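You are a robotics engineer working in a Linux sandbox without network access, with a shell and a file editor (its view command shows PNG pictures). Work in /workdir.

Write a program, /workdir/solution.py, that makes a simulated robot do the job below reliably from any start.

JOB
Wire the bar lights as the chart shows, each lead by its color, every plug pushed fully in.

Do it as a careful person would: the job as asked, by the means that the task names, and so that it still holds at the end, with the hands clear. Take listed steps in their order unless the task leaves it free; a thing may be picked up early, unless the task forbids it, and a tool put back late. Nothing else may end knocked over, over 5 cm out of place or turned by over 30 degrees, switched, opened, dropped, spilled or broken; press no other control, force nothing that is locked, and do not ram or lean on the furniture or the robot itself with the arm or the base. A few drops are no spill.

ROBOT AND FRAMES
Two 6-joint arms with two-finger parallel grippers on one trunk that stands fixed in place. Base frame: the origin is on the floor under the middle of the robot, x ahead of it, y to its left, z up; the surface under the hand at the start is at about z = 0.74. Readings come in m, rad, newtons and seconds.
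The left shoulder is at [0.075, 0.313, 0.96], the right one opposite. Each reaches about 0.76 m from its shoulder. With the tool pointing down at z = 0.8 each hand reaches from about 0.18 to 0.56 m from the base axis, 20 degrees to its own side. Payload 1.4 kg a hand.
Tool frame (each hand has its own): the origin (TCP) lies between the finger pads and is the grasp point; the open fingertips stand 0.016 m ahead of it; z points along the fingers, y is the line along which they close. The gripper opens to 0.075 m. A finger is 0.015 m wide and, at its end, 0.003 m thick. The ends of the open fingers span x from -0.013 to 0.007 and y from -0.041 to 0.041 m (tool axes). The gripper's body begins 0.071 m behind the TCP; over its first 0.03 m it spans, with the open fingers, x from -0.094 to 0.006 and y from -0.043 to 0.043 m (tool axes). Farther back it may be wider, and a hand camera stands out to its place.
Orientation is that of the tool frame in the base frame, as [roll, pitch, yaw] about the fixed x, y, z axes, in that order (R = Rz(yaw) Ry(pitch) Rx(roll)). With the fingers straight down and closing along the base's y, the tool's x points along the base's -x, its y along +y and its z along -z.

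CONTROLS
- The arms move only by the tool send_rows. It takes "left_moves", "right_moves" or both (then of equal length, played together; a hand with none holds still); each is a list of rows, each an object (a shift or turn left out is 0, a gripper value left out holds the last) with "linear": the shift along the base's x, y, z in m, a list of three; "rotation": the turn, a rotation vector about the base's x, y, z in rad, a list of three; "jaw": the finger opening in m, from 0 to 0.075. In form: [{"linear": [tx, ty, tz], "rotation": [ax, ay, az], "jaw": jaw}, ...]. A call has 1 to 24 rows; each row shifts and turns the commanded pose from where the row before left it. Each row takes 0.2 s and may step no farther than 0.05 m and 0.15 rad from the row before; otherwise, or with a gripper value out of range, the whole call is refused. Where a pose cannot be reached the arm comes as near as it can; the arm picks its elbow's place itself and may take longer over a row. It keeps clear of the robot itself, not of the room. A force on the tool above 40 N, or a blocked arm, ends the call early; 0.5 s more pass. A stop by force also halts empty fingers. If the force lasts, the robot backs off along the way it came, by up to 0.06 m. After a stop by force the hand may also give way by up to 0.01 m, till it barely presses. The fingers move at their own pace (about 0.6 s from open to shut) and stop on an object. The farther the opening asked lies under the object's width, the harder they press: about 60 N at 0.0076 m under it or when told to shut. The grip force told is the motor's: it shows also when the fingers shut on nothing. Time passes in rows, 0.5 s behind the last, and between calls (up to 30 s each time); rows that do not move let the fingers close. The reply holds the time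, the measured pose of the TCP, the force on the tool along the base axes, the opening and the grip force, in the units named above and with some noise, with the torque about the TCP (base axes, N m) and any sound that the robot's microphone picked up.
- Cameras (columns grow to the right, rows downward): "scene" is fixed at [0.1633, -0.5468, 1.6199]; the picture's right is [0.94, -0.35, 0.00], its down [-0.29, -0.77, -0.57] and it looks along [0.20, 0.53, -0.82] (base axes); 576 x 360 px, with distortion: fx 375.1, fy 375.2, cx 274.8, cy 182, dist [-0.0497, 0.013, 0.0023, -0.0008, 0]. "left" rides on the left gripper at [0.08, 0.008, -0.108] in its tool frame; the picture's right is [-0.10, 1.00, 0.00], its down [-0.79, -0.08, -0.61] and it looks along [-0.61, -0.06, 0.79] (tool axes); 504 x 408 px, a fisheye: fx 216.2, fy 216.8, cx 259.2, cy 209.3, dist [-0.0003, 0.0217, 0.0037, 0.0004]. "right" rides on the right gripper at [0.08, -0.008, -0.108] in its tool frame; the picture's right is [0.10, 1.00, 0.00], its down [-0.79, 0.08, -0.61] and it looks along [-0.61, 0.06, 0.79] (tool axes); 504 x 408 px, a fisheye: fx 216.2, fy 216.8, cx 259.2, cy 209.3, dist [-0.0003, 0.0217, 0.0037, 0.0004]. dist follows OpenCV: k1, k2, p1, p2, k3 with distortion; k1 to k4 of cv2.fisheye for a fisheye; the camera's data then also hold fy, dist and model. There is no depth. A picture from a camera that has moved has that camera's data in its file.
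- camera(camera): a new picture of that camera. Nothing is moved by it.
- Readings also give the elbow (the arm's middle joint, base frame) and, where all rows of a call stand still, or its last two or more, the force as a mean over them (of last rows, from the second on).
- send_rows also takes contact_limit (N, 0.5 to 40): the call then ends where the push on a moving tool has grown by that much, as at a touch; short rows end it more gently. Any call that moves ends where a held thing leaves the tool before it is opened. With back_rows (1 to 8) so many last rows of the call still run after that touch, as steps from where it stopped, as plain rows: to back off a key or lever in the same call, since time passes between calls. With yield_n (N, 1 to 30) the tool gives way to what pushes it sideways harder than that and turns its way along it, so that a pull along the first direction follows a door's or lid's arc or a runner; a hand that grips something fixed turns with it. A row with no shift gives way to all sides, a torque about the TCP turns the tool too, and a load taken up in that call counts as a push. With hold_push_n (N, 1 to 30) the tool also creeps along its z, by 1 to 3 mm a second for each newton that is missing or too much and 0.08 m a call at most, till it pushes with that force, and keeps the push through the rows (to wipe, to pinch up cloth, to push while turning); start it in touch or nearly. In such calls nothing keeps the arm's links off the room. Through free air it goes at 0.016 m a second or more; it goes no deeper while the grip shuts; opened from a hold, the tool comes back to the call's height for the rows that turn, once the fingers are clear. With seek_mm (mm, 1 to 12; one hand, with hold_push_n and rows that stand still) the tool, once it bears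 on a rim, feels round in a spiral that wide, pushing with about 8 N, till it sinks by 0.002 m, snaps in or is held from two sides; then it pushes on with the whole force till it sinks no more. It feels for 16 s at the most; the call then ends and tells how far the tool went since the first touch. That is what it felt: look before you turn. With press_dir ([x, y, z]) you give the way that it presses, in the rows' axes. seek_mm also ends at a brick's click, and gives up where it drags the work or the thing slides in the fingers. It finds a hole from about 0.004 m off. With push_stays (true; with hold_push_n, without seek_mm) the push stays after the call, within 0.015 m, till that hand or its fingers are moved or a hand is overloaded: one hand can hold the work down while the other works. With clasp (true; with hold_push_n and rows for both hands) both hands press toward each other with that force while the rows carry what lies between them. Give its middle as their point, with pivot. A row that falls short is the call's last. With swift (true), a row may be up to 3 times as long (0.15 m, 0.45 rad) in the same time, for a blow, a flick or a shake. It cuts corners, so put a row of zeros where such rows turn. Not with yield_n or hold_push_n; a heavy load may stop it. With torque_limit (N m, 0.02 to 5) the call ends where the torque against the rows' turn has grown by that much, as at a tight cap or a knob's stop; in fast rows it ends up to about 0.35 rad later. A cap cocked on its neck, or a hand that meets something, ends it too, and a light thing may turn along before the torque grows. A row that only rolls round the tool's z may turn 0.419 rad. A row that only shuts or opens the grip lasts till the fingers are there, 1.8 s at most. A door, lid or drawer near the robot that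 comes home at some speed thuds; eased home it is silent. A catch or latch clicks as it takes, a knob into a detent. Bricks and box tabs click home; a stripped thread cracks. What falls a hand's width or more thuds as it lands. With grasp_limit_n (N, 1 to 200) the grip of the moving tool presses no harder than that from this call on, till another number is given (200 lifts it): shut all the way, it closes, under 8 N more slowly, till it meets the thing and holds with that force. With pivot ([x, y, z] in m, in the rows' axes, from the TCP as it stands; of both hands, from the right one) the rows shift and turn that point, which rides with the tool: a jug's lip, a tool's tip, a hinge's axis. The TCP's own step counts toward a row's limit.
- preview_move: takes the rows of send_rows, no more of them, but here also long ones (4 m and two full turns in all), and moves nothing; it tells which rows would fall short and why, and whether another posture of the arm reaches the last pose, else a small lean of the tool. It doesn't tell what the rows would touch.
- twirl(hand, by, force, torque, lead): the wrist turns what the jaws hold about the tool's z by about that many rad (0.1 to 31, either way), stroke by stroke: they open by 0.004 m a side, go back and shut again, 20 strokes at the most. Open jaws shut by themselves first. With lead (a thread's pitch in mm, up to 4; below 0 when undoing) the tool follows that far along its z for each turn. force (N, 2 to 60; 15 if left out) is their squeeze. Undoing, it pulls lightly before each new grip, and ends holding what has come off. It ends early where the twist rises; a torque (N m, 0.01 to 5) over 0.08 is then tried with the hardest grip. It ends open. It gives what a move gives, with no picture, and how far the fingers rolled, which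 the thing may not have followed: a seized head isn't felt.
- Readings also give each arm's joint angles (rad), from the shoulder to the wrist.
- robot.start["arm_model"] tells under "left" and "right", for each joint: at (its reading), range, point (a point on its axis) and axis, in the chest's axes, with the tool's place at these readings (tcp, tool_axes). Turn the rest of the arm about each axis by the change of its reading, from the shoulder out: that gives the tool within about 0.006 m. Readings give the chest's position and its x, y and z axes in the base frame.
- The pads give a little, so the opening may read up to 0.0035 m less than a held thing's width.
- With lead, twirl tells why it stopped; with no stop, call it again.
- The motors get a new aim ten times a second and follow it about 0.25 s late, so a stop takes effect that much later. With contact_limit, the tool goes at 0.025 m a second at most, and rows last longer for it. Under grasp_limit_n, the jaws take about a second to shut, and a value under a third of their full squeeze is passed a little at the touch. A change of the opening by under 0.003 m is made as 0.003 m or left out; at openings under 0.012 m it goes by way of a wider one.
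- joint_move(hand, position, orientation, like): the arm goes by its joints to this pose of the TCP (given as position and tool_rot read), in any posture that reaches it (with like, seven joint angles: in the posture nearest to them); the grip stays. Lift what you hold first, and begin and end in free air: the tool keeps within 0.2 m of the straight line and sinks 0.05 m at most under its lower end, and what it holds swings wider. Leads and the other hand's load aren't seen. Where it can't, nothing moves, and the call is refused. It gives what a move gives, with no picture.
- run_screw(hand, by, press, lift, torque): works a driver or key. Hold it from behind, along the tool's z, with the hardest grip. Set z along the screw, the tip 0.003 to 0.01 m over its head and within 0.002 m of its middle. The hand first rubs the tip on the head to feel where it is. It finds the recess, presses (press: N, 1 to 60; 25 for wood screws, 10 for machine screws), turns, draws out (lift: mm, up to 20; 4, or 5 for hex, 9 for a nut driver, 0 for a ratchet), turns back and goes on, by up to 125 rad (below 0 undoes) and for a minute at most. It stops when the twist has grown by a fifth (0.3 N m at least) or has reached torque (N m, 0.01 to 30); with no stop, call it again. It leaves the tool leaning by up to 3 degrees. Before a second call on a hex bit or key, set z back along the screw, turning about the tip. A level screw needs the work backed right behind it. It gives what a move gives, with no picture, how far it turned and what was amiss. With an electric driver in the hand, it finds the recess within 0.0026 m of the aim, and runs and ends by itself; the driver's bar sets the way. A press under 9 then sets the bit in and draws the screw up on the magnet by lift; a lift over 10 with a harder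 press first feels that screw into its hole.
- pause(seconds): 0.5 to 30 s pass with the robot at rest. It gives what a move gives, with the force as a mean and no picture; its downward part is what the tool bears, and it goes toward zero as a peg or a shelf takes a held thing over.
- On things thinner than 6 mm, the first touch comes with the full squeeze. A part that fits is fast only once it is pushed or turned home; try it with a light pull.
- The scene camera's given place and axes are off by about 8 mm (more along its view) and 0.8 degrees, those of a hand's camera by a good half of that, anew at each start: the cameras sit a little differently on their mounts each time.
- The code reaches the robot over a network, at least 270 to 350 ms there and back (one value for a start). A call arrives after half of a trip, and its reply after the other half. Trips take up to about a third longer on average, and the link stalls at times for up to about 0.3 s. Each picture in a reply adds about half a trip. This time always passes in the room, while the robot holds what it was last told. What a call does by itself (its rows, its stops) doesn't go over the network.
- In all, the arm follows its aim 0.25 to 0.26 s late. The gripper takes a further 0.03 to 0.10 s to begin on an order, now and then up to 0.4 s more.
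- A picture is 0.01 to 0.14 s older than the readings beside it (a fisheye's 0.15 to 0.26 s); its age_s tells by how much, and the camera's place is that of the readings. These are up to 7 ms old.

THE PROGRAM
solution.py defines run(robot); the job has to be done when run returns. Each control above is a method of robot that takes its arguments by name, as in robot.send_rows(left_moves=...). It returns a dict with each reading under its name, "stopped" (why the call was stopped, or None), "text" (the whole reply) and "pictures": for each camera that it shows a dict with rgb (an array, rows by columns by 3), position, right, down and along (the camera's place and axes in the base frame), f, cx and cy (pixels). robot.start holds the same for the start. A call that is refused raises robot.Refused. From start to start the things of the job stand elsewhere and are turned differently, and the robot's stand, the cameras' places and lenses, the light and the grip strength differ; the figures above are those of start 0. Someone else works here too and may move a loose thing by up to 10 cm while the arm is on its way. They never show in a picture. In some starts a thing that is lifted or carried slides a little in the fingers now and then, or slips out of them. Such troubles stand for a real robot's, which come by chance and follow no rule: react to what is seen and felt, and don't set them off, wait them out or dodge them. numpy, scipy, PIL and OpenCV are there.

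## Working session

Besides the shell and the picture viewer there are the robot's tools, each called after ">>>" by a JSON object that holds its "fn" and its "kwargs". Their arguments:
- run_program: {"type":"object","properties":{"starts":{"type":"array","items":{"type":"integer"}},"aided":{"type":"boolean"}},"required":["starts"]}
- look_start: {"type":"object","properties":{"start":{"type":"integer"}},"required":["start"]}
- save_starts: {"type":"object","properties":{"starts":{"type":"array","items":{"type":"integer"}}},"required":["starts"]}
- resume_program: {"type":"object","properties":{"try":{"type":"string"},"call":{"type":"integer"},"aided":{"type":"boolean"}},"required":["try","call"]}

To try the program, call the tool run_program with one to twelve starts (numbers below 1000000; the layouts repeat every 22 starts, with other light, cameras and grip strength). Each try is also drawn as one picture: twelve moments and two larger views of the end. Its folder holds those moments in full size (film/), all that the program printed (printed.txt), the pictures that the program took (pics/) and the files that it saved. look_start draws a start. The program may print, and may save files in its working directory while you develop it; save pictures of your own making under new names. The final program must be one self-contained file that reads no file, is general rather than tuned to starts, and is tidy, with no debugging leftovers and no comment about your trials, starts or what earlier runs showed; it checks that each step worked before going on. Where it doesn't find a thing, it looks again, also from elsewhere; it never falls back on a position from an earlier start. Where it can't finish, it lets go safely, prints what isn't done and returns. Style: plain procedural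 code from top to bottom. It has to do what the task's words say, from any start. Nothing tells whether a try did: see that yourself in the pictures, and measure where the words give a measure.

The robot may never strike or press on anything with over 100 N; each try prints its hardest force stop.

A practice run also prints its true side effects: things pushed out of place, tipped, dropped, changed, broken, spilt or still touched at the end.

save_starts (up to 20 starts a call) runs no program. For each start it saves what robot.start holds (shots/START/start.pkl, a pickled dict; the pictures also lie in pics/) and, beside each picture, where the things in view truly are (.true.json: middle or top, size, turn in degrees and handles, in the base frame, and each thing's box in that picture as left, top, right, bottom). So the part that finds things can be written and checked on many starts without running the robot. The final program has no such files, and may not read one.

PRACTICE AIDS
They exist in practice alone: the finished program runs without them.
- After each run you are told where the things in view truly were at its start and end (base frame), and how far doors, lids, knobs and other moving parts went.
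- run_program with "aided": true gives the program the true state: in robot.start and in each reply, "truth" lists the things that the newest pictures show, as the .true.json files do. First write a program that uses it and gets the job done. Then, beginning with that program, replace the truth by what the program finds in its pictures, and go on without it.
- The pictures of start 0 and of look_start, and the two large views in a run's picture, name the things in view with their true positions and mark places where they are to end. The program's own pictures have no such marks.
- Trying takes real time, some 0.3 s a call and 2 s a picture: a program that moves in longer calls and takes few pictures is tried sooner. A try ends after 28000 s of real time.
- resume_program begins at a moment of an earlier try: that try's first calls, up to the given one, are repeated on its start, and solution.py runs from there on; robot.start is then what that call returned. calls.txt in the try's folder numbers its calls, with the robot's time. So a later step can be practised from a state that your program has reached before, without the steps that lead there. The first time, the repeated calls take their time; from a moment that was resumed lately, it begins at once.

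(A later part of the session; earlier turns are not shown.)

>>> {"fn": "run_program", "kwargs": {"starts": [112,113,114,115,116,117,118,119,120,121,122,123]}}

```text
start 112: the program ran to its end; ended at 1218 s after 472 calls; force stops 0; side effects: none; picture: runs/040_start112/film.png
truly, at the start (base frame, m): black lead middle [0.375, 0.094, 0.743]; black plug middle [0.357, 0.285, 0.746], turned -25.0 degrees; black plug middle [0.394, -0.097, 0.746], turned -3.0 degrees; yellow lead middle [0.446, -0.012, 0.743]; yellow plug middle [0.486, 0.175, 0.746], turned -51.0 degrees; yellow plug middle [0.407, -0.2, 0.746], turned -70.0 degrees; green lead middle [0.651, 0.108, 0.743]; green plug middle [0.664, 0.299, 0.746], turned -35.0 degrees; green plug middle [0.638, -0.083, 0.746], turned -13.0 degrees; red lead middle [0.594, -0.041, 0.743]; red plug middle [0.585, 0.151, 0.746], turned -42.0 degrees; red plug middle [0.603, -0.232, 0.746], turned -24.0 degrees; blue lead middle [0.679, 0.03, 0.743]; blue plug middle [0.679, 0.222, 0.746], turned -54.0 degrees; blue plug middle [0.679, -0.162, 0.746], turned -28.0 degrees; brown mailer left front ear middle [0.377, -0.543, 0.741], turned to -0.0 degrees (shut 90.0, open 0.0)
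truly, at the end (base frame, m): black lead middle [0.4, 0.245, 0.749]; black plug middle [0.502, 0.285, 0.764], turned 12.0 degrees; black plug middle [0.502, 0.208, 0.764], turned 176.0 degrees; yellow lead middle [0.399, 0.138, 0.75]; yellow plug middle [0.502, 0.168, 0.765], turned -29.0 degrees; yellow plug middle [0.502, 0.106, 0.765], turned -173.0 degrees; green lead middle [0.417, -0.041, 0.749]; green plug middle [0.501, 0.07, 0.764], turned 55.0 degrees; green plug middle [0.502, -0.155, 0.765], turned -152.0 degrees; red lead middle [0.405, -0.006, 0.75]; red plug middle [0.502, 0.034, 0.765], turned -3.0 degrees; red plug middle [0.502, -0.075, 0.764], turned -179.0 degrees; blue lead middle [0.422, -0.109, 0.752]; blue plug middle [0.502, -0.002, 0.765], turned 57.0 degrees; blue plug middle [0.502, -0.235, 0.764], turned -167.0 degrees; brown mailer left front ear middle [0.377, -0.543, 0.741], turned to -0.0 degrees (shut 90.0, open 0.0)
truly, parts that move: brown mailer left front ear turns from 90 (shut) to 0 (open) degrees: -0 at the start, -0 to -0 on the way, -0 at the end; brown mailer left inner wall turns from 90 (shut) to 0 (open) degrees: 0 at the start, 0 to 0 on the way, 0 at the end; brown mailer left wall top turns from 90 (shut) to 0 (open) degrees: -0 at the start, -0 to -0 on the way, -0 at the end; brown mailer front wall turns from 90 (shut) to 0 (open) degrees: 0 at the start, 0 to 0 on the way, 0 at the end
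All ten plugs are home.

start 113: the program ran to its end; ended at 975 s after 403 calls; force stops 0; side effects: none; picture: runs/040_start113/film.png
truly, at the start (base frame, m): black lead middle [0.373, 0.115, 0.743]; black plug middle [0.41, 0.304, 0.746], turned 0.0 degrees; black plug middle [0.337, -0.073, 0.746], turned -2.0 degrees; yellow lead middle [0.409, 0.022, 0.743]; yellow plug middle [0.379, 0.211, 0.747], turned -78.0 degrees; yellow plug middle [0.431, -0.169, 0.746], turned -86.0 degrees; green lead middle [0.57, -0.005, 0.743]; green plug middle [0.552, 0.186, 0.746], turned 1.0 degrees; green plug middle [0.589, -0.196, 0.746], turned 45.0 degrees; red lead middle [0.541, -0.067, 0.743]; red plug middle [0.544, 0.124, 0.746], turned -21.0 degrees; red plug middle [0.539, -0.259, 0.746], turned -48.0 degrees; blue lead middle [0.574, 0.057, 0.745]; blue plug middle [0.612, 0.239, 0.746], turned 171.0 degrees; blue plug middle [0.548, -0.124, 0.746], turned -78.0 degrees; main breaker middle [0.35, 0.47, 0.774], turned -90.0 degrees
truly, at the end (base frame, m): black lead middle [0.35, 0.196, 0.749]; black plug middle [0.452, 0.235, 0.764], turned -6.0 degrees; black plug middle [0.452, 0.158, 0.764], turned -174.0 degrees; yellow lead middle [0.349, 0.085, 0.751]; yellow plug middle [0.452, 0.118, 0.765], turned -21.0 degrees; yellow plug middle [0.452, 0.056, 0.765], turned 171.0 degrees; green lead middle [0.367, -0.097, 0.748]; green plug middle [0.452, -0.205, 0.764], turned 2.0 degrees; green plug middle [0.451, 0.02, 0.764], turned 175.0 degrees; red lead middle [0.355, -0.056, 0.75]; red plug middle [0.452, -0.016, 0.765], turned -24.0 degrees; red plug middle [0.452, -0.125, 0.764], turned 179.0 degrees; blue lead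 middle [0.368, -0.167, 0.752]; blue plug middle [0.452, -0.052, 0.764], turned 3.0 degrees; blue plug middle [0.452, -0.285, 0.765], turned -156.0 degrees; main breaker middle [0.35, 0.47, 0.774], turned -90.0 degrees
truly, parts that move: brown mailer left front ear turns from 90 (shut) to 0 (open) degrees: -0 at the start, -0 to -0 on the way, -0 at the end; brown mailer left back ear turns from 90 (shut) to 0 (open) degrees: 0 at the start, 0 to 0 on the way, 0 at the end; brown mailer front wall turns from 90 (shut) to 0 (open) degrees: 0 at the start, 0 to 0 on the way, 0 at the end; brown mailer left inner wall turns from 90 (shut) to 0 (open) degrees: 0 at the start, 0 to 0 on the way, 0 at the end
All ten plugs are home.

start 114: the program ran to its end; ended at 981 s after 400 calls; force stops 0; side effects: none; picture: runs/040_start114/film.png
truly, at the start (base frame, m): black lead middle [0.343, 0.025, 0.744]; black plug middle [0.296, 0.212, 0.746], turned 52.0 degrees; black plug middle [0.401, -0.157, 0.746], turned -69.0 degrees; yellow lead middle [0.37, -0.058, 0.743]; yellow plug middle [0.338, 0.132, 0.746], turned 66.0 degrees; yellow plug middle [0.396, -0.248, 0.746], turned -91.0 degrees; green lead middle [0.573, 0.026, 0.743]; green plug middle [0.595, 0.216, 0.746], turned -65.0 degrees; green plug middle [0.552, -0.164, 0.746], turned -55.0 degrees; red lead middle [0.595, -0.104, 0.744]; red plug middle [0.546, 0.081, 0.746], turned -76.0 degrees; red plug middle [0.642, -0.29, 0.746], turned -1.0 degrees; blue lead middle [0.614, -0.027, 0.744]; blue plug middle [0.627, 0.163, 0.746], turned 68.0 degrees; blue plug middle [0.569, -0.213, 0.746], turned -113.0 degrees; main breaker middle [0.35, 0.47, 0.774], turned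 -90.0 degrees
truly, at the end (base frame, m): black lead middle [0.359, 0.168, 0.755]; black plug middle [0.452, 0.235, 0.765], turned 9.0 degrees; black plug middle [0.452, 0.158, 0.764], turned -167.0 degrees; yellow lead middle [0.355, 0.102, 0.752]; yellow plug middle [0.452, 0.118, 0.765], turned 40.0 degrees; yellow plug middle [0.452, 0.056, 0.765], turned -145.0 degrees; green lead middle [0.366, -0.092, 0.749]; green plug middle [0.451, 0.02, 0.764], turned -8.0 degrees; green plug middle [0.452, -0.205, 0.765], turned -173.0 degrees; red lead middle [0.351, -0.069, 0.75]; red plug middle [0.452, -0.125, 0.764], turned -5.0 degrees; red plug middle [0.452, -0.016, 0.765], turned -176.0 degrees; blue lead middle [0.368, -0.174, 0.761]; blue plug middle [0.452, -0.285, 0.765], turned 90.0 degrees; blue plug middle [0.452, -0.052, 0.765], turned 90.0 degrees; main breaker middle [0.35, 0.47, 0.774], turned -90.0 degrees
truly, parts that move: brown mailer left front ear turns from 90 (shut) to 0 (open) degrees: -0 at the start, -0 to -0 on the way, -0 at the end; brown mailer left inner wall turns from 90 (shut) to 0 (open) degrees: 0 at the start, 0 to 0 on the way, 0 at the end
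All ten plugs are home.

start 115: the program ran to its end; ended at 915 s after 391 calls; force stops 0; side effects: none; picture: runs/040_start115/film.png
truly, at the start (base frame, m): black lead middle [0.351, 0.101, 0.743]; black plug middle [0.389, 0.289, 0.746], turned -42.0 degrees; black plug middle [0.313, -0.087, 0.746], turned -20.0 degrees; yellow lead middle [0.381, -0.078, 0.743]; yellow plug middle [0.443, 0.103, 0.746], turned -58.0 degrees; yellow plug middle [0.318, -0.26, 0.746], turned -77.0 degrees; green lead middle [0.613, 0.08, 0.744]; green plug middle [0.636, 0.27, 0.746], turned 77.0 degrees; green plug middle [0.593, -0.11, 0.746], turned -94.0 degrees; red lead middle [0.606, -0.106, 0.743]; red plug middle [0.559, 0.081, 0.746], turned 65.0 degrees; red plug middle [0.653, -0.292, 0.746], turned 76.0 degrees; blue lead middle [0.568, -0.046, 0.743]; blue plug middle [0.616, -0.231, 0.746], turned 79.0 degrees; main breaker middle [0.35, 0.47, 0.774], turned -90.0 degrees; thumb nut middle [0.385, 0.57, 0.756], turned -90.0 degrees
truly, at the end (base frame, m): black lead middle [0.35, 0.198, 0.75]; black plug middle [0.452, 0.235, 0.764], turned 21.0 degrees; black plug middle [0.452, 0.158, 0.764], turned 177.0 degrees; yellow lead middle [0.35, 0.093, 0.75]; yellow plug middle [0.451, 0.118, 0.764], turned 2.0 degrees; yellow plug middle [0.452, 0.056, 0.765], turned 55.0 degrees; green lead middle [0.366, -0.092, 0.749]; green plug middle [0.452, 0.02, 0.764], turned 14.0 degrees; green plug middle [0.452, -0.205, 0.764], turned -179.0 degrees; red lead middle [0.351, -0.07, 0.75]; red plug middle [0.451, -0.125, 0.764], turned -25.0 degrees; red plug middle [0.452, -0.016, 0.765], turned 164.0 degrees; blue lead middle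 [0.367, -0.17, 0.752]; blue plug middle [0.451, -0.285, 0.764], turned 4.0 degrees; blue plug middle [0.452, -0.052, 0.764], turned 176.0 degrees; main breaker middle [0.35, 0.47, 0.774], turned -90.0 degrees
truly, parts that move: brown mailer left front ear turns from 90 (shut) to 0 (open) degrees: -0 at the start, -0 to -0 on the way, -0 at the end; brown mailer left inner wall turns from 90 (shut) to 0 (open) degrees: 0 at the start, 0 to 0 on the way, 0 at the end; brown mailer left wall top turns from 90 (shut) to 0 (open) degrees: -0 at the start, -0 to -0 on the way, -0 at the end
All ten plugs are home.

start 116: the program ran to its end; ended at 943 s after 408 calls; force stops 0; side effects: none; picture: runs/040_start116/film.png
truly, at the start (base frame, m): black lead middle [0.397, 0.227, 0.743]; black plug middle [0.36, 0.415, 0.746], turned -68.0 degrees; black plug middle [0.447, 0.044, 0.746], turned 90.0 degrees; yellow lead middle [0.424, 0.051, 0.745]; yellow plug middle [0.453, 0.239, 0.746], turned -27.0 degrees; yellow plug middle [0.395, -0.137, 0.746], turned 164.0 degrees; green lead middle [0.552, 0.166, 0.743]; green plug middle [0.557, 0.358, 0.746], turned 78.0 degrees; green plug middle [0.554, -0.026, 0.746], turned 79.0 degrees; red lead middle [0.571, 0.021, 0.743]; red plug middle [0.574, 0.213, 0.746], turned -54.0 degrees; red plug middle [0.569, -0.171, 0.746], turned -33.0 degrees; blue lead middle [0.621, 0.124, 0.743]; blue plug middle [0.622, 0.316, 0.746], turned -53.0 degrees; blue plug middle [0.621, -0.068, 0.746], turned -18.0 degrees; main breaker middle [0.35, 0.57, 0.774], turned -90.0 degrees
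truly, at the end (base frame, m): black lead middle [0.351, 0.288, 0.749]; black plug middle [0.451, 0.335, 0.764], turned -4.0 degrees; black plug middle [0.452, 0.258, 0.764], turned 158.0 degrees; yellow lead middle [0.349, 0.186, 0.751]; yellow plug middle [0.452, 0.218, 0.765], turned 16.0 degrees; yellow plug middle [0.452, 0.156, 0.765], turned 135.0 degrees; green lead middle [0.366, 0.009, 0.75]; green plug middle [0.452, 0.12, 0.765], turned -25.0 degrees; green plug middle [0.452, -0.105, 0.765], turned 79.0 degrees; red lead middle [0.351, 0.024, 0.75]; red plug middle [0.452, -0.025, 0.765], turned 6.0 degrees; red plug middle [0.451, 0.084, 0.764], turned 157.0 degrees; blue lead middle [0.369, -0.069, 0.75]; blue plug middle [0.452, 0.048, 0.765], turned 61.0 degrees; blue plug middle [0.452, -0.185, 0.764], turned -164.0 degrees; brown mailer left front ear middle [0.327, -0.493, 0.741], turned to -0.0 degrees (shut 90.0, open 0.0)
truly, parts that move: brown mailer left front ear turns from 90 (shut) to 0 (open) degrees: -0 at the start, -0 to -0 on the way, -0 at the end; brown mailer left inner wall turns from 90 (shut) to 0 (open) degrees: 0 at the start, 0 to 0 on the way, 0 at the end; brown mailer front wall turns from 90 (shut) to 0 (open) degrees: 0 at the start, 0 to 0 on the way, 0 at the end; brown mailer left wall top turns from 90 (shut) to 0 (open) degrees: -0 at the start, -0 to -0 on the way, -0 at the end
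All ten plugs are home.

start 117: the program ran to its end; ended at 981 s after 414 calls; force stops 0; side effects: none; picture: runs/040_start117/film.png
truly, at the start (base frame, m): black lead middle [0.341, -0.059, 0.743]; black plug middle [0.326, 0.132, 0.746], turned -26.0 degrees; black plug middle [0.356, -0.25, 0.746], turned -4.0 degrees; yellow lead middle [0.418, 0.055, 0.743]; yellow plug middle [0.383, 0.243, 0.746], turned -28.0 degrees; yellow plug middle [0.453, -0.134, 0.746], turned -119.0 degrees; green lead middle [0.594, 0.009, 0.743]; green plug middle [0.593, 0.201, 0.746], turned -30.0 degrees; green plug middle [0.595, -0.183, 0.746], turned -9.0 degrees; red lead middle [0.554, -0.034, 0.746]; red plug middle [0.574, -0.225, 0.746], turned -173.0 degrees; blue lead middle [0.549, 0.013, 0.743]; blue plug middle [0.556, 0.205, 0.746], turned -27.0 degrees; blue plug middle [0.544, -0.178, 0.746], turned -32.0 degrees; main breaker middle [0.35, 0.47, 0.774], turned -90.0 degrees; thumb nut middle [0.385, 0.57, 0.756], turned -90.0 degrees
truly, at the end (base frame, m): black lead middle [0.35, 0.197, 0.75]; black plug middle [0.452, 0.235, 0.765], turned -21.0 degrees; black plug middle [0.452, 0.158, 0.765], turned -173.0 degrees; yellow lead middle [0.349, 0.083, 0.751]; yellow plug middle [0.452, 0.118, 0.765], turned 92.0 degrees; yellow plug middle [0.452, 0.056, 0.765], turned 151.0 degrees; green lead middle [0.366, -0.097, 0.75]; green plug middle [0.452, -0.205, 0.765], turned 24.0 degrees; green plug middle [0.451, 0.02, 0.764], turned -178.0 degrees; red lead middle [0.351, -0.067, 0.751]; red plug middle [0.452, -0.125, 0.764], turned -90.0 degrees; red plug middle [0.452, -0.016, 0.765], turned -90.0 degrees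; blue lead middle [0.368, -0.166, 0.753]; blue plug middle [0.452, -0.052, 0.765], turned -7.0 degrees; blue plug middle [0.452, -0.285, 0.765], turned -172.0 degrees; main breaker middle [0.35, 0.47, 0.774], turned -90.0 degrees
truly, parts that move: brown mailer left front ear turns from 90 (shut) to 0 (open) degrees: -0 at the start, -0 to -0 on the way, -0 at the end; brown mailer left inner wall turns from 90 (shut) to 0 (open) degrees: 0 at the start, 0 to 0 on the way, 0 at the end; brown mailer left wall top turns from 90 (shut) to 0 (open) degrees: -0 at the start, -0 to -0 on the way, -0 at the end
All ten plugs are home.

start 118: the program ran to its end; ended at 928 s after 396 calls; force stops 0; side effects: none; picture: runs/040_start118/film.png
truly, at the start (base frame, m): black lead middle [0.348, 0.036, 0.743]; black plug middle [0.352, 0.228, 0.746], turned -31.0 degrees; black plug middle [0.344, -0.156, 0.746], turned -10.0 degrees; yellow lead middle [0.424, -0.089, 0.743]; yellow plug middle [0.394, 0.101, 0.746], turned -31.0 degrees; yellow plug middle [0.453, -0.278, 0.746], turned -49.0 degrees; green lead middle [0.576, 0.122, 0.744]; green plug middle [0.548, 0.311, 0.746], turned -171.0 degrees; green plug middle [0.608, -0.068, 0.746], turned -80.0 degrees; red lead middle [0.588, -0.104, 0.744]; red plug middle [0.55, 0.085, 0.746], turned -81.0 degrees; red plug middle [0.628, -0.291, 0.746], turned 53.0 degrees; blue lead middle [0.568, 0.026, 0.743]; blue plug middle [0.579, 0.216, 0.746], turned -77.0 degrees; blue plug middle [0.552, -0.164, 0.746], turned -59.0 degrees; red breaker middle [0.46, 0.38, 0.774], turned -90.0 degrees
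truly, at the end (base frame, m): black lead middle [0.35, 0.194, 0.749]; black plug middle [0.452, 0.235, 0.764], turned -7.0 degrees; black plug middle [0.452, 0.158, 0.764], turned -180.0 degrees; yellow lead middle [0.349, 0.086, 0.75]; yellow plug middle [0.452, 0.118, 0.765], turned -11.0 degrees; yellow plug middle [0.452, 0.056, 0.764], turned -176.0 degrees; green lead middle [0.367, -0.09, 0.749]; green plug middle [0.452, 0.02, 0.765], turned 9.0 degrees; green plug middle [0.451, -0.205, 0.764], turned 167.0 degrees; red lead middle [0.351, -0.071, 0.75]; red plug middle [0.452, -0.125, 0.764], turned -30.0 degrees; red plug middle [0.451, -0.016, 0.764], turned 178.0 degrees; blue lead middle [0.367, -0.166, 0.753]; blue plug middle [0.451, -0.052, 0.764], turned 5.0 degrees; blue plug middle [0.452, -0.285, 0.765], turned 140.0 degrees; brown mailer left front ear middle [0.327, -0.593, 0.741], turned to -0.0 degrees (shut 90.0, open 0.0)
truly, parts that move: brown mailer left front ear turns from 90 (shut) to 0 (open) degrees: -0 at the start, -0 to -0 on the way, -0 at the end; brown mailer left inner wall turns from 90 (shut) to 0 (open) degrees: 0 at the start, 0 to 0 on the way, 0 at the end; brown mailer left wall top turns from 90 (shut) to 0 (open) degrees: -0 at the start, -0 to -0 on the way, -0 at the end
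All ten plugs are home.

start 119: the program ran to its end; ended at 906 s after 390 calls; force stops 0; side effects: none; picture: runs/040_start119/film.png
truly, at the start (base frame, m): black lead middle [0.413, 0.131, 0.744]; black plug middle [0.36, 0.316, 0.746], turned 65.0 degrees; black plug middle [0.452, -0.057, 0.746], turned -87.0 degrees; yellow lead middle [0.437, -0.027, 0.743]; yellow plug middle [0.442, 0.165, 0.746], turned 3.0 degrees; yellow plug middle [0.433, -0.219, 0.746], turned -22.0 degrees; green lead middle [0.57, 0.095, 0.743]; green plug middle [0.598, 0.285, 0.746], turned -44.0 degrees; red lead middle [0.587, -0.032, 0.743]; red plug middle [0.57, 0.159, 0.747], turned -86.0 degrees; red plug middle [0.606, -0.223, 0.746], turned 1.0 degrees; blue lead middle [0.63, 0.15, 0.743]; blue plug middle [0.638, 0.341, 0.746], turned -55.0 degrees; blue plug middle [0.622, -0.042, 0.746], turned -20.0 degrees; main breaker middle [0.35, 0.52, 0.774], turned -90.0 degrees; red breaker middle [0.46, 0.43, 0.774], turned -90.0 degrees
truly, at the end (base frame, m): black lead middle [0.359, 0.218, 0.754]; black plug middle [0.452, 0.285, 0.764], turned 3.0 degrees; black plug middle [0.451, 0.208, 0.764], turned 177.0 degrees; yellow lead middle [0.355, 0.154, 0.75]; yellow plug middle [0.451, 0.168, 0.764], turned 6.0 degrees; yellow plug middle [0.452, 0.106, 0.765], turned -169.0 degrees; green lead middle [0.366, -0.042, 0.749]; green plug middle [0.452, 0.07, 0.764], turned 4.0 degrees; green plug middle [0.452, -0.155, 0.764], turned -172.0 degrees; red lead middle [0.351, -0.021, 0.75]; red plug middle [0.452, -0.075, 0.764], turned -22.0 degrees; red plug middle [0.452, 0.034, 0.764], turned 176.0 degrees; blue lead middle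 [0.367, -0.118, 0.753]; blue plug middle [0.452, -0.002, 0.764], turned 14.0 degrees; blue plug middle [0.452, -0.235, 0.765], turned -171.0 degrees; main breaker middle [0.35, 0.52, 0.774], turned -90.0 degrees
truly, parts that move: brown mailer left front ear turns from 90 (shut) to 0 (open) degrees: -0 at the start, -0 to -0 on the way, -0 at the end; brown mailer front wall turns from 90 (shut) to 0 (open) degrees: 0 at the start, 0 to 0 on the way, 0 at the end; brown mailer left inner wall turns from 90 (shut) to 0 (open) degrees: 0 at the start, 0 to 0 on the way, 0 at the end; brown mailer left wall top turns from 90 (shut) to 0 (open) degrees: -0 at the start, -0 to -0 on the way, -0 at the end; brown mailer left outer wall turns from 90 (shut) to 0 (open) degrees: -0 at the start, -0 to -0 on the way, -0 at the end
All ten plugs are home.

start 120: the program ran to its end; ended at 880 s after 375 calls; force stops 0; side effects: none; picture: runs/040_start120/film.png
truly, at the start (base frame, m): black lead middle [0.436, -0.063, 0.743]; black plug middle [0.425, 0.128, 0.746], turned -27.0 degrees; black plug middle [0.446, -0.255, 0.746], turned -6.0 degrees; yellow lead middle [0.357, -0.101, 0.743]; yellow plug middle [0.348, 0.091, 0.746], turned -37.0 degrees; yellow plug middle [0.365, -0.292, 0.746], turned -55.0 degrees; green lead middle [0.551, -0.125, 0.743]; green plug middle [0.546, 0.065, 0.746], turned -9.0 degrees; green plug middle [0.557, -0.314, 0.746], turned -82.0 degrees; red lead middle [0.551, -0.198, 0.744]; red plug middle [0.544, -0.389, 0.746], turned -35.0 degrees; blue lead middle [0.605, -0.132, 0.743]; blue plug middle [0.618, 0.059, 0.746], turned -57.0 degrees; blue plug middle [0.591, -0.323, 0.746], turned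 -22.0 degrees; main breaker middle [0.35, 0.37, 0.774], turned -90.0 degrees; thumb nut middle [0.385, 0.47, 0.756], turned -90.0 degrees
truly, at the end (base frame, m): black lead middle [0.36, 0.066, 0.751]; black plug middle [0.452, 0.135, 0.765], turned 21.0 degrees; black plug middle [0.452, 0.058, 0.765], turned -178.0 degrees; yellow lead middle [0.35, -0.024, 0.75]; yellow plug middle [0.452, 0.018, 0.764], turned -16.0 degrees; yellow plug middle [0.452, -0.044, 0.765], turned 168.0 degrees; green lead middle [0.366, -0.195, 0.749]; green plug middle [0.452, -0.305, 0.764], turned -4.0 degrees; green plug middle [0.451, -0.08, 0.764], turned 176.0 degrees; red lead middle [0.351, -0.173, 0.75]; red plug middle [0.452, -0.225, 0.765], turned 46.0 degrees; red plug middle [0.451, -0.116, 0.764], turned -179.0 degrees; blue lead middle [0.367, -0.27, 0.754]; blue plug middle [0.452, -0.385, 0.765], turned -10.0 degrees; blue plug middle [0.452, -0.152, 0.764], turned 164.0 degrees; thumb nut middle [0.385, 0.47, 0.756], turned -90.0 degrees
truly, parts that move: brown mailer left front ear turns from 90 (shut) to 0 (open) degrees: -0 at the start, -0 to -0 on the way, -0 at the end; brown mailer left inner wall turns from 90 (shut) to 0 (open) degrees: 0 at the start, 0 to 0 on the way, 0 at the end; brown mailer left wall top turns from 90 (shut) to 0 (open) degrees: -0 at the start, -0 to -0 on the way, -0 at the end
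All ten plugs are home.

start 121: the program ran to its end; ended at 1011 s after 431 calls; force stops 0; side effects: none; picture: runs/040_start121/film.png
truly, at the start (base frame, m): black lead middle [0.43, 0.126, 0.743]; black plug middle [0.449, 0.317, 0.746], turned -36.0 degrees; black plug middle [0.41, -0.065, 0.746], turned -15.0 degrees; yellow lead middle [0.469, 0.035, 0.743]; yellow plug middle [0.476, 0.226, 0.746], turned -42.0 degrees; yellow plug middle [0.462, -0.157, 0.746], turned -60.0 degrees; green lead middle [0.647, 0.055, 0.743]; green plug middle [0.648, 0.246, 0.746], turned -26.0 degrees; green plug middle [0.646, -0.137, 0.746], turned -7.0 degrees; blue lead middle [0.618, 0.134, 0.743]; blue plug middle [0.65, 0.323, 0.746], turned -74.0 degrees; main breaker middle [0.4, 0.52, 0.774], turned -90.0 degrees; brown mailer left front ear middle [0.377, -0.543, 0.741], turned to -0.0 degrees (shut 90.0, open 0.0); thumb nut middle [0.435, 0.62, 0.756], turned -90.0 degrees; neutral bar middle [0.375, 0.675, 0.748], turned -90.0 degrees; brown mailer left inner wall middle [0.453, -0.479, 0.741], turned to 0.0 degrees (shut 90.0, open 0.0)
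truly, at the end (base frame, m): black lead middle [0.401, 0.236, 0.749]; black plug middle [0.502, 0.285, 0.765], turned 21.0 degrees; black plug middle [0.502, 0.208, 0.765], turned 151.0 degrees; yellow lead middle [0.399, 0.136, 0.75]; yellow plug middle [0.502, 0.168, 0.765], turned 64.0 degrees; yellow plug middle [0.502, 0.106, 0.765], turned 168.0 degrees; green lead middle [0.421, -0.054, 0.749]; green plug middle [0.502, -0.155, 0.765], turned 19.0 degrees; green plug middle [0.501, 0.07, 0.765], turned -127.0 degrees; red lead middle [0.402, -0.023, 0.75]; red plug middle [0.502, -0.075, 0.765], turned 24.0 degrees; red plug middle [0.501, 0.034, 0.764], turned 175.0 degrees; blue lead middle [0.417, -0.118, 0.754]; blue plug middle [0.502, -0.002, 0.765], turned -1.0 degrees; blue plug middle [0.502, -0.235, 0.765], turned -155.0 degrees; main breaker middle [0.4, 0.52, 0.774], turned -90.0 degrees
truly, parts that move: brown mailer left front ear turns from 90 (shut) to 0 (open) degrees: -0 at the start, -0 to -0 on the way, -0 at the end; brown mailer left inner wall turns from 90 (shut) to 0 (open) degrees: 0 at the start, 0 to 0 on the way, 0 at the end; brown mailer front wall turns from 90 (shut) to 0 (open) degrees: 0 at the start, 0 to 0 on the way, 0 at the end; brown mailer left outer wall turns from 90 (shut) to 0 (open) degrees: -0 at the start, -0 to -0 on the way, -0 at the end; brown mailer left wall top turns from 90 (shut) to 0 (open) degrees: -0 at the start, -0 to -0 on the way, -0 at the end; brown mailer right front ear turns from 90 (shut) to 0 (open) degrees: -0 at the start, -0 to -0 on the way, -0 at the end; brown mailer left back ear turns from 90 (shut) to 0 (open) degrees: 0 at the start, 0 to 0 on the way, 0 at the end
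All ten plugs are home.

start 122: the program ran to its end; ended at 1125 s after 459 calls; force stops 1, the hardest at 40 N; side effects: none; picture: runs/040_start122/film.png
truly, at the start (base frame, m): black lead middle [0.343, -0.024, 0.743]; black plug middle [0.311, 0.165, 0.746], turned -21.0 degrees; black plug middle [0.374, -0.213, 0.746], turned 1.0 degrees; yellow lead middle [0.437, 0.023, 0.743]; yellow plug middle [0.421, 0.214, 0.746], turned -35.0 degrees; yellow plug middle [0.453, -0.168, 0.746], turned -53.0 degrees; green lead middle [0.543, -0.038, 0.743]; green plug middle [0.534, 0.154, 0.746], turned 84.0 degrees; green plug middle [0.535, -0.23, 0.746], turned 41.0 degrees; red lead middle [0.554, -0.105, 0.744]; red plug middle [0.544, 0.086, 0.748], turned -172.0 degrees; red plug middle [0.537, -0.295, 0.746], turned -8.0 degrees; blue lead middle [0.591, -0.023, 0.743]; blue plug middle [0.572, 0.167, 0.746], turned 111.0 degrees; blue plug middle [0.607, -0.214, 0.746], turned 49.0 degrees; main breaker middle [0.35, 0.47, 0.774], turned -90.0 degrees
truly, at the end (base frame, m): black lead middle [0.35, 0.196, 0.75]; black plug middle [0.452, 0.235, 0.765], turned 17.0 degrees; black plug middle [0.452, 0.158, 0.764], turned -167.0 degrees; yellow lead middle [0.349, 0.086, 0.75]; yellow plug middle [0.452, 0.118, 0.765], turned 30.0 degrees; yellow plug middle [0.452, 0.056, 0.765], turned -179.0 degrees; green lead middle [0.371, -0.085, 0.751]; green plug middle [0.452, 0.02, 0.765], turned 178.0 degrees; green plug middle [0.451, -0.205, 0.764], turned 173.0 degrees; red lead middle [0.355, -0.066, 0.749]; red plug middle [0.451, -0.016, 0.765], turned 90.0 degrees; red plug middle [0.452, -0.125, 0.765], turned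 167.0 degrees; blue lead middle [0.367, -0.171, 0.753]; blue plug middle [0.452, -0.285, 0.764], turned -8.0 degrees; blue plug middle [0.451, -0.052, 0.764], turned 179.0 degrees; main breaker middle [0.35, 0.47, 0.774], turned -90.0 degrees
truly, parts that move: brown mailer left front ear turns from 90 (shut) to 0 (open) degrees: -0 at the start, -0 to -0 on the way, -0 at the end; brown mailer left inner wall turns from 90 (shut) to 0 (open) degrees: 0 at the start, 0 to 0 on the way, 0 at the end
All ten plugs are home.

start 123: the program ran to its end; ended at 1059 s after 437 calls; force stops 0; side effects: none; picture: runs/040_start123/film.png
truly, at the start (base frame, m): black lead middle [0.399, 0.105, 0.743]; black plug middle [0.39, 0.296, 0.746], turned -61.0 degrees; black plug middle [0.408, -0.086, 0.746], turned -33.0 degrees; yellow lead middle [0.418, 0.034, 0.744]; yellow plug middle [0.333, 0.205, 0.746], turned -33.0 degrees; yellow plug middle [0.472, -0.149, 0.746], turned -98.0 degrees; green lead middle [0.591, 0.002, 0.743]; green plug middle [0.597, 0.194, 0.746], turned 24.0 degrees; red lead middle [0.607, -0.094, 0.743]; red plug middle [0.62, 0.097, 0.746], turned 22.0 degrees; red plug middle [0.6, -0.286, 0.746], turned 14.0 degrees; blue lead middle [0.669, 0.021, 0.743]; blue plug middle [0.677, 0.213, 0.746], turned -55.0 degrees; blue plug middle [0.66, -0.17, 0.746], turned -20.0 degrees; brown mailer left front ear middle [0.377, -0.543, 0.741], turned to -0.0 degrees (shut 90.0, open 0.0); brown mailer left inner wall middle [0.453, -0.479, 0.741], turned to 0.0 degrees (shut 90.0, open 0.0)
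truly, at the end (base frame, m): black lead middle [0.4, 0.241, 0.748]; black plug middle [0.501, 0.285, 0.764], turned 5.0 degrees; black plug middle [0.502, 0.208, 0.764], turned 159.0 degrees; yellow lead middle [0.399, 0.136, 0.751]; yellow plug middle [0.502, 0.168, 0.765], turned 31.0 degrees; yellow plug middle [0.502, 0.106, 0.765], turned 165.0 degrees; green lead middle [0.416, -0.042, 0.749]; green plug middle [0.501, 0.07, 0.764], turned -16.0 degrees; green plug middle [0.502, -0.155, 0.764], turned 155.0 degrees; red lead middle [0.402, -0.026, 0.75]; red plug middle [0.502, -0.075, 0.764], turned -15.0 degrees; red plug middle [0.502, 0.035, 0.765], turned 96.0 degrees; blue lead middle [0.42, -0.129, 0.753]; blue plug middle [0.502, -0.235, 0.765], turned -9.0 degrees; blue plug middle [0.502, -0.002, 0.765], turned 91.0 degrees; main breaker middle [0.4, 0.52, 0.774], turned -90.0 degrees
truly, parts that move: brown mailer left front ear turns from 90 (shut) to 0 (open) degrees: -0 at the start, -0 to -0 on the way, -0 at the end; brown mailer left inner wall turns from 90 (shut) to 0 (open) degrees: 0 at the start, 0 to 0 on the way, 0 at the end; brown mailer front wall turns from 90 (shut) to 0 (open) degrees: 0 at the start, 0 to 0 on the way, 0 at the end; brown mailer left lid wing turns from 90 (shut) to 0 (open) degrees: 0 at the start, 0 to 0 on the way, 0 at the end
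All ten plugs are home.
```

```bash
cd /workdir; cat runs/040_start122/printed.txt | head; grep -v 's send_rows$\|s camera$' runs/040_start122/calls.txt | head; ls runs/040_start122/film; ls runs/040_start122/pics | grep png | sed -n '27,31p'; ls runs/040_start122/pics | grep png | tail -4
```

```text
All ten plugs are home.
00_0s.png
01_45s.png
02_94s.png
03_141s.png
04_204s.png
05_289s.png
06_358s.png
07_496s.png
08_685s.png
09_847s.png
10_993s.png
11_1125s.png
065_right.png
067_right.png
070_right.png
073_right.png
075_right.png
503_right.png
506_left.png
509_left.png
512_right.png
```

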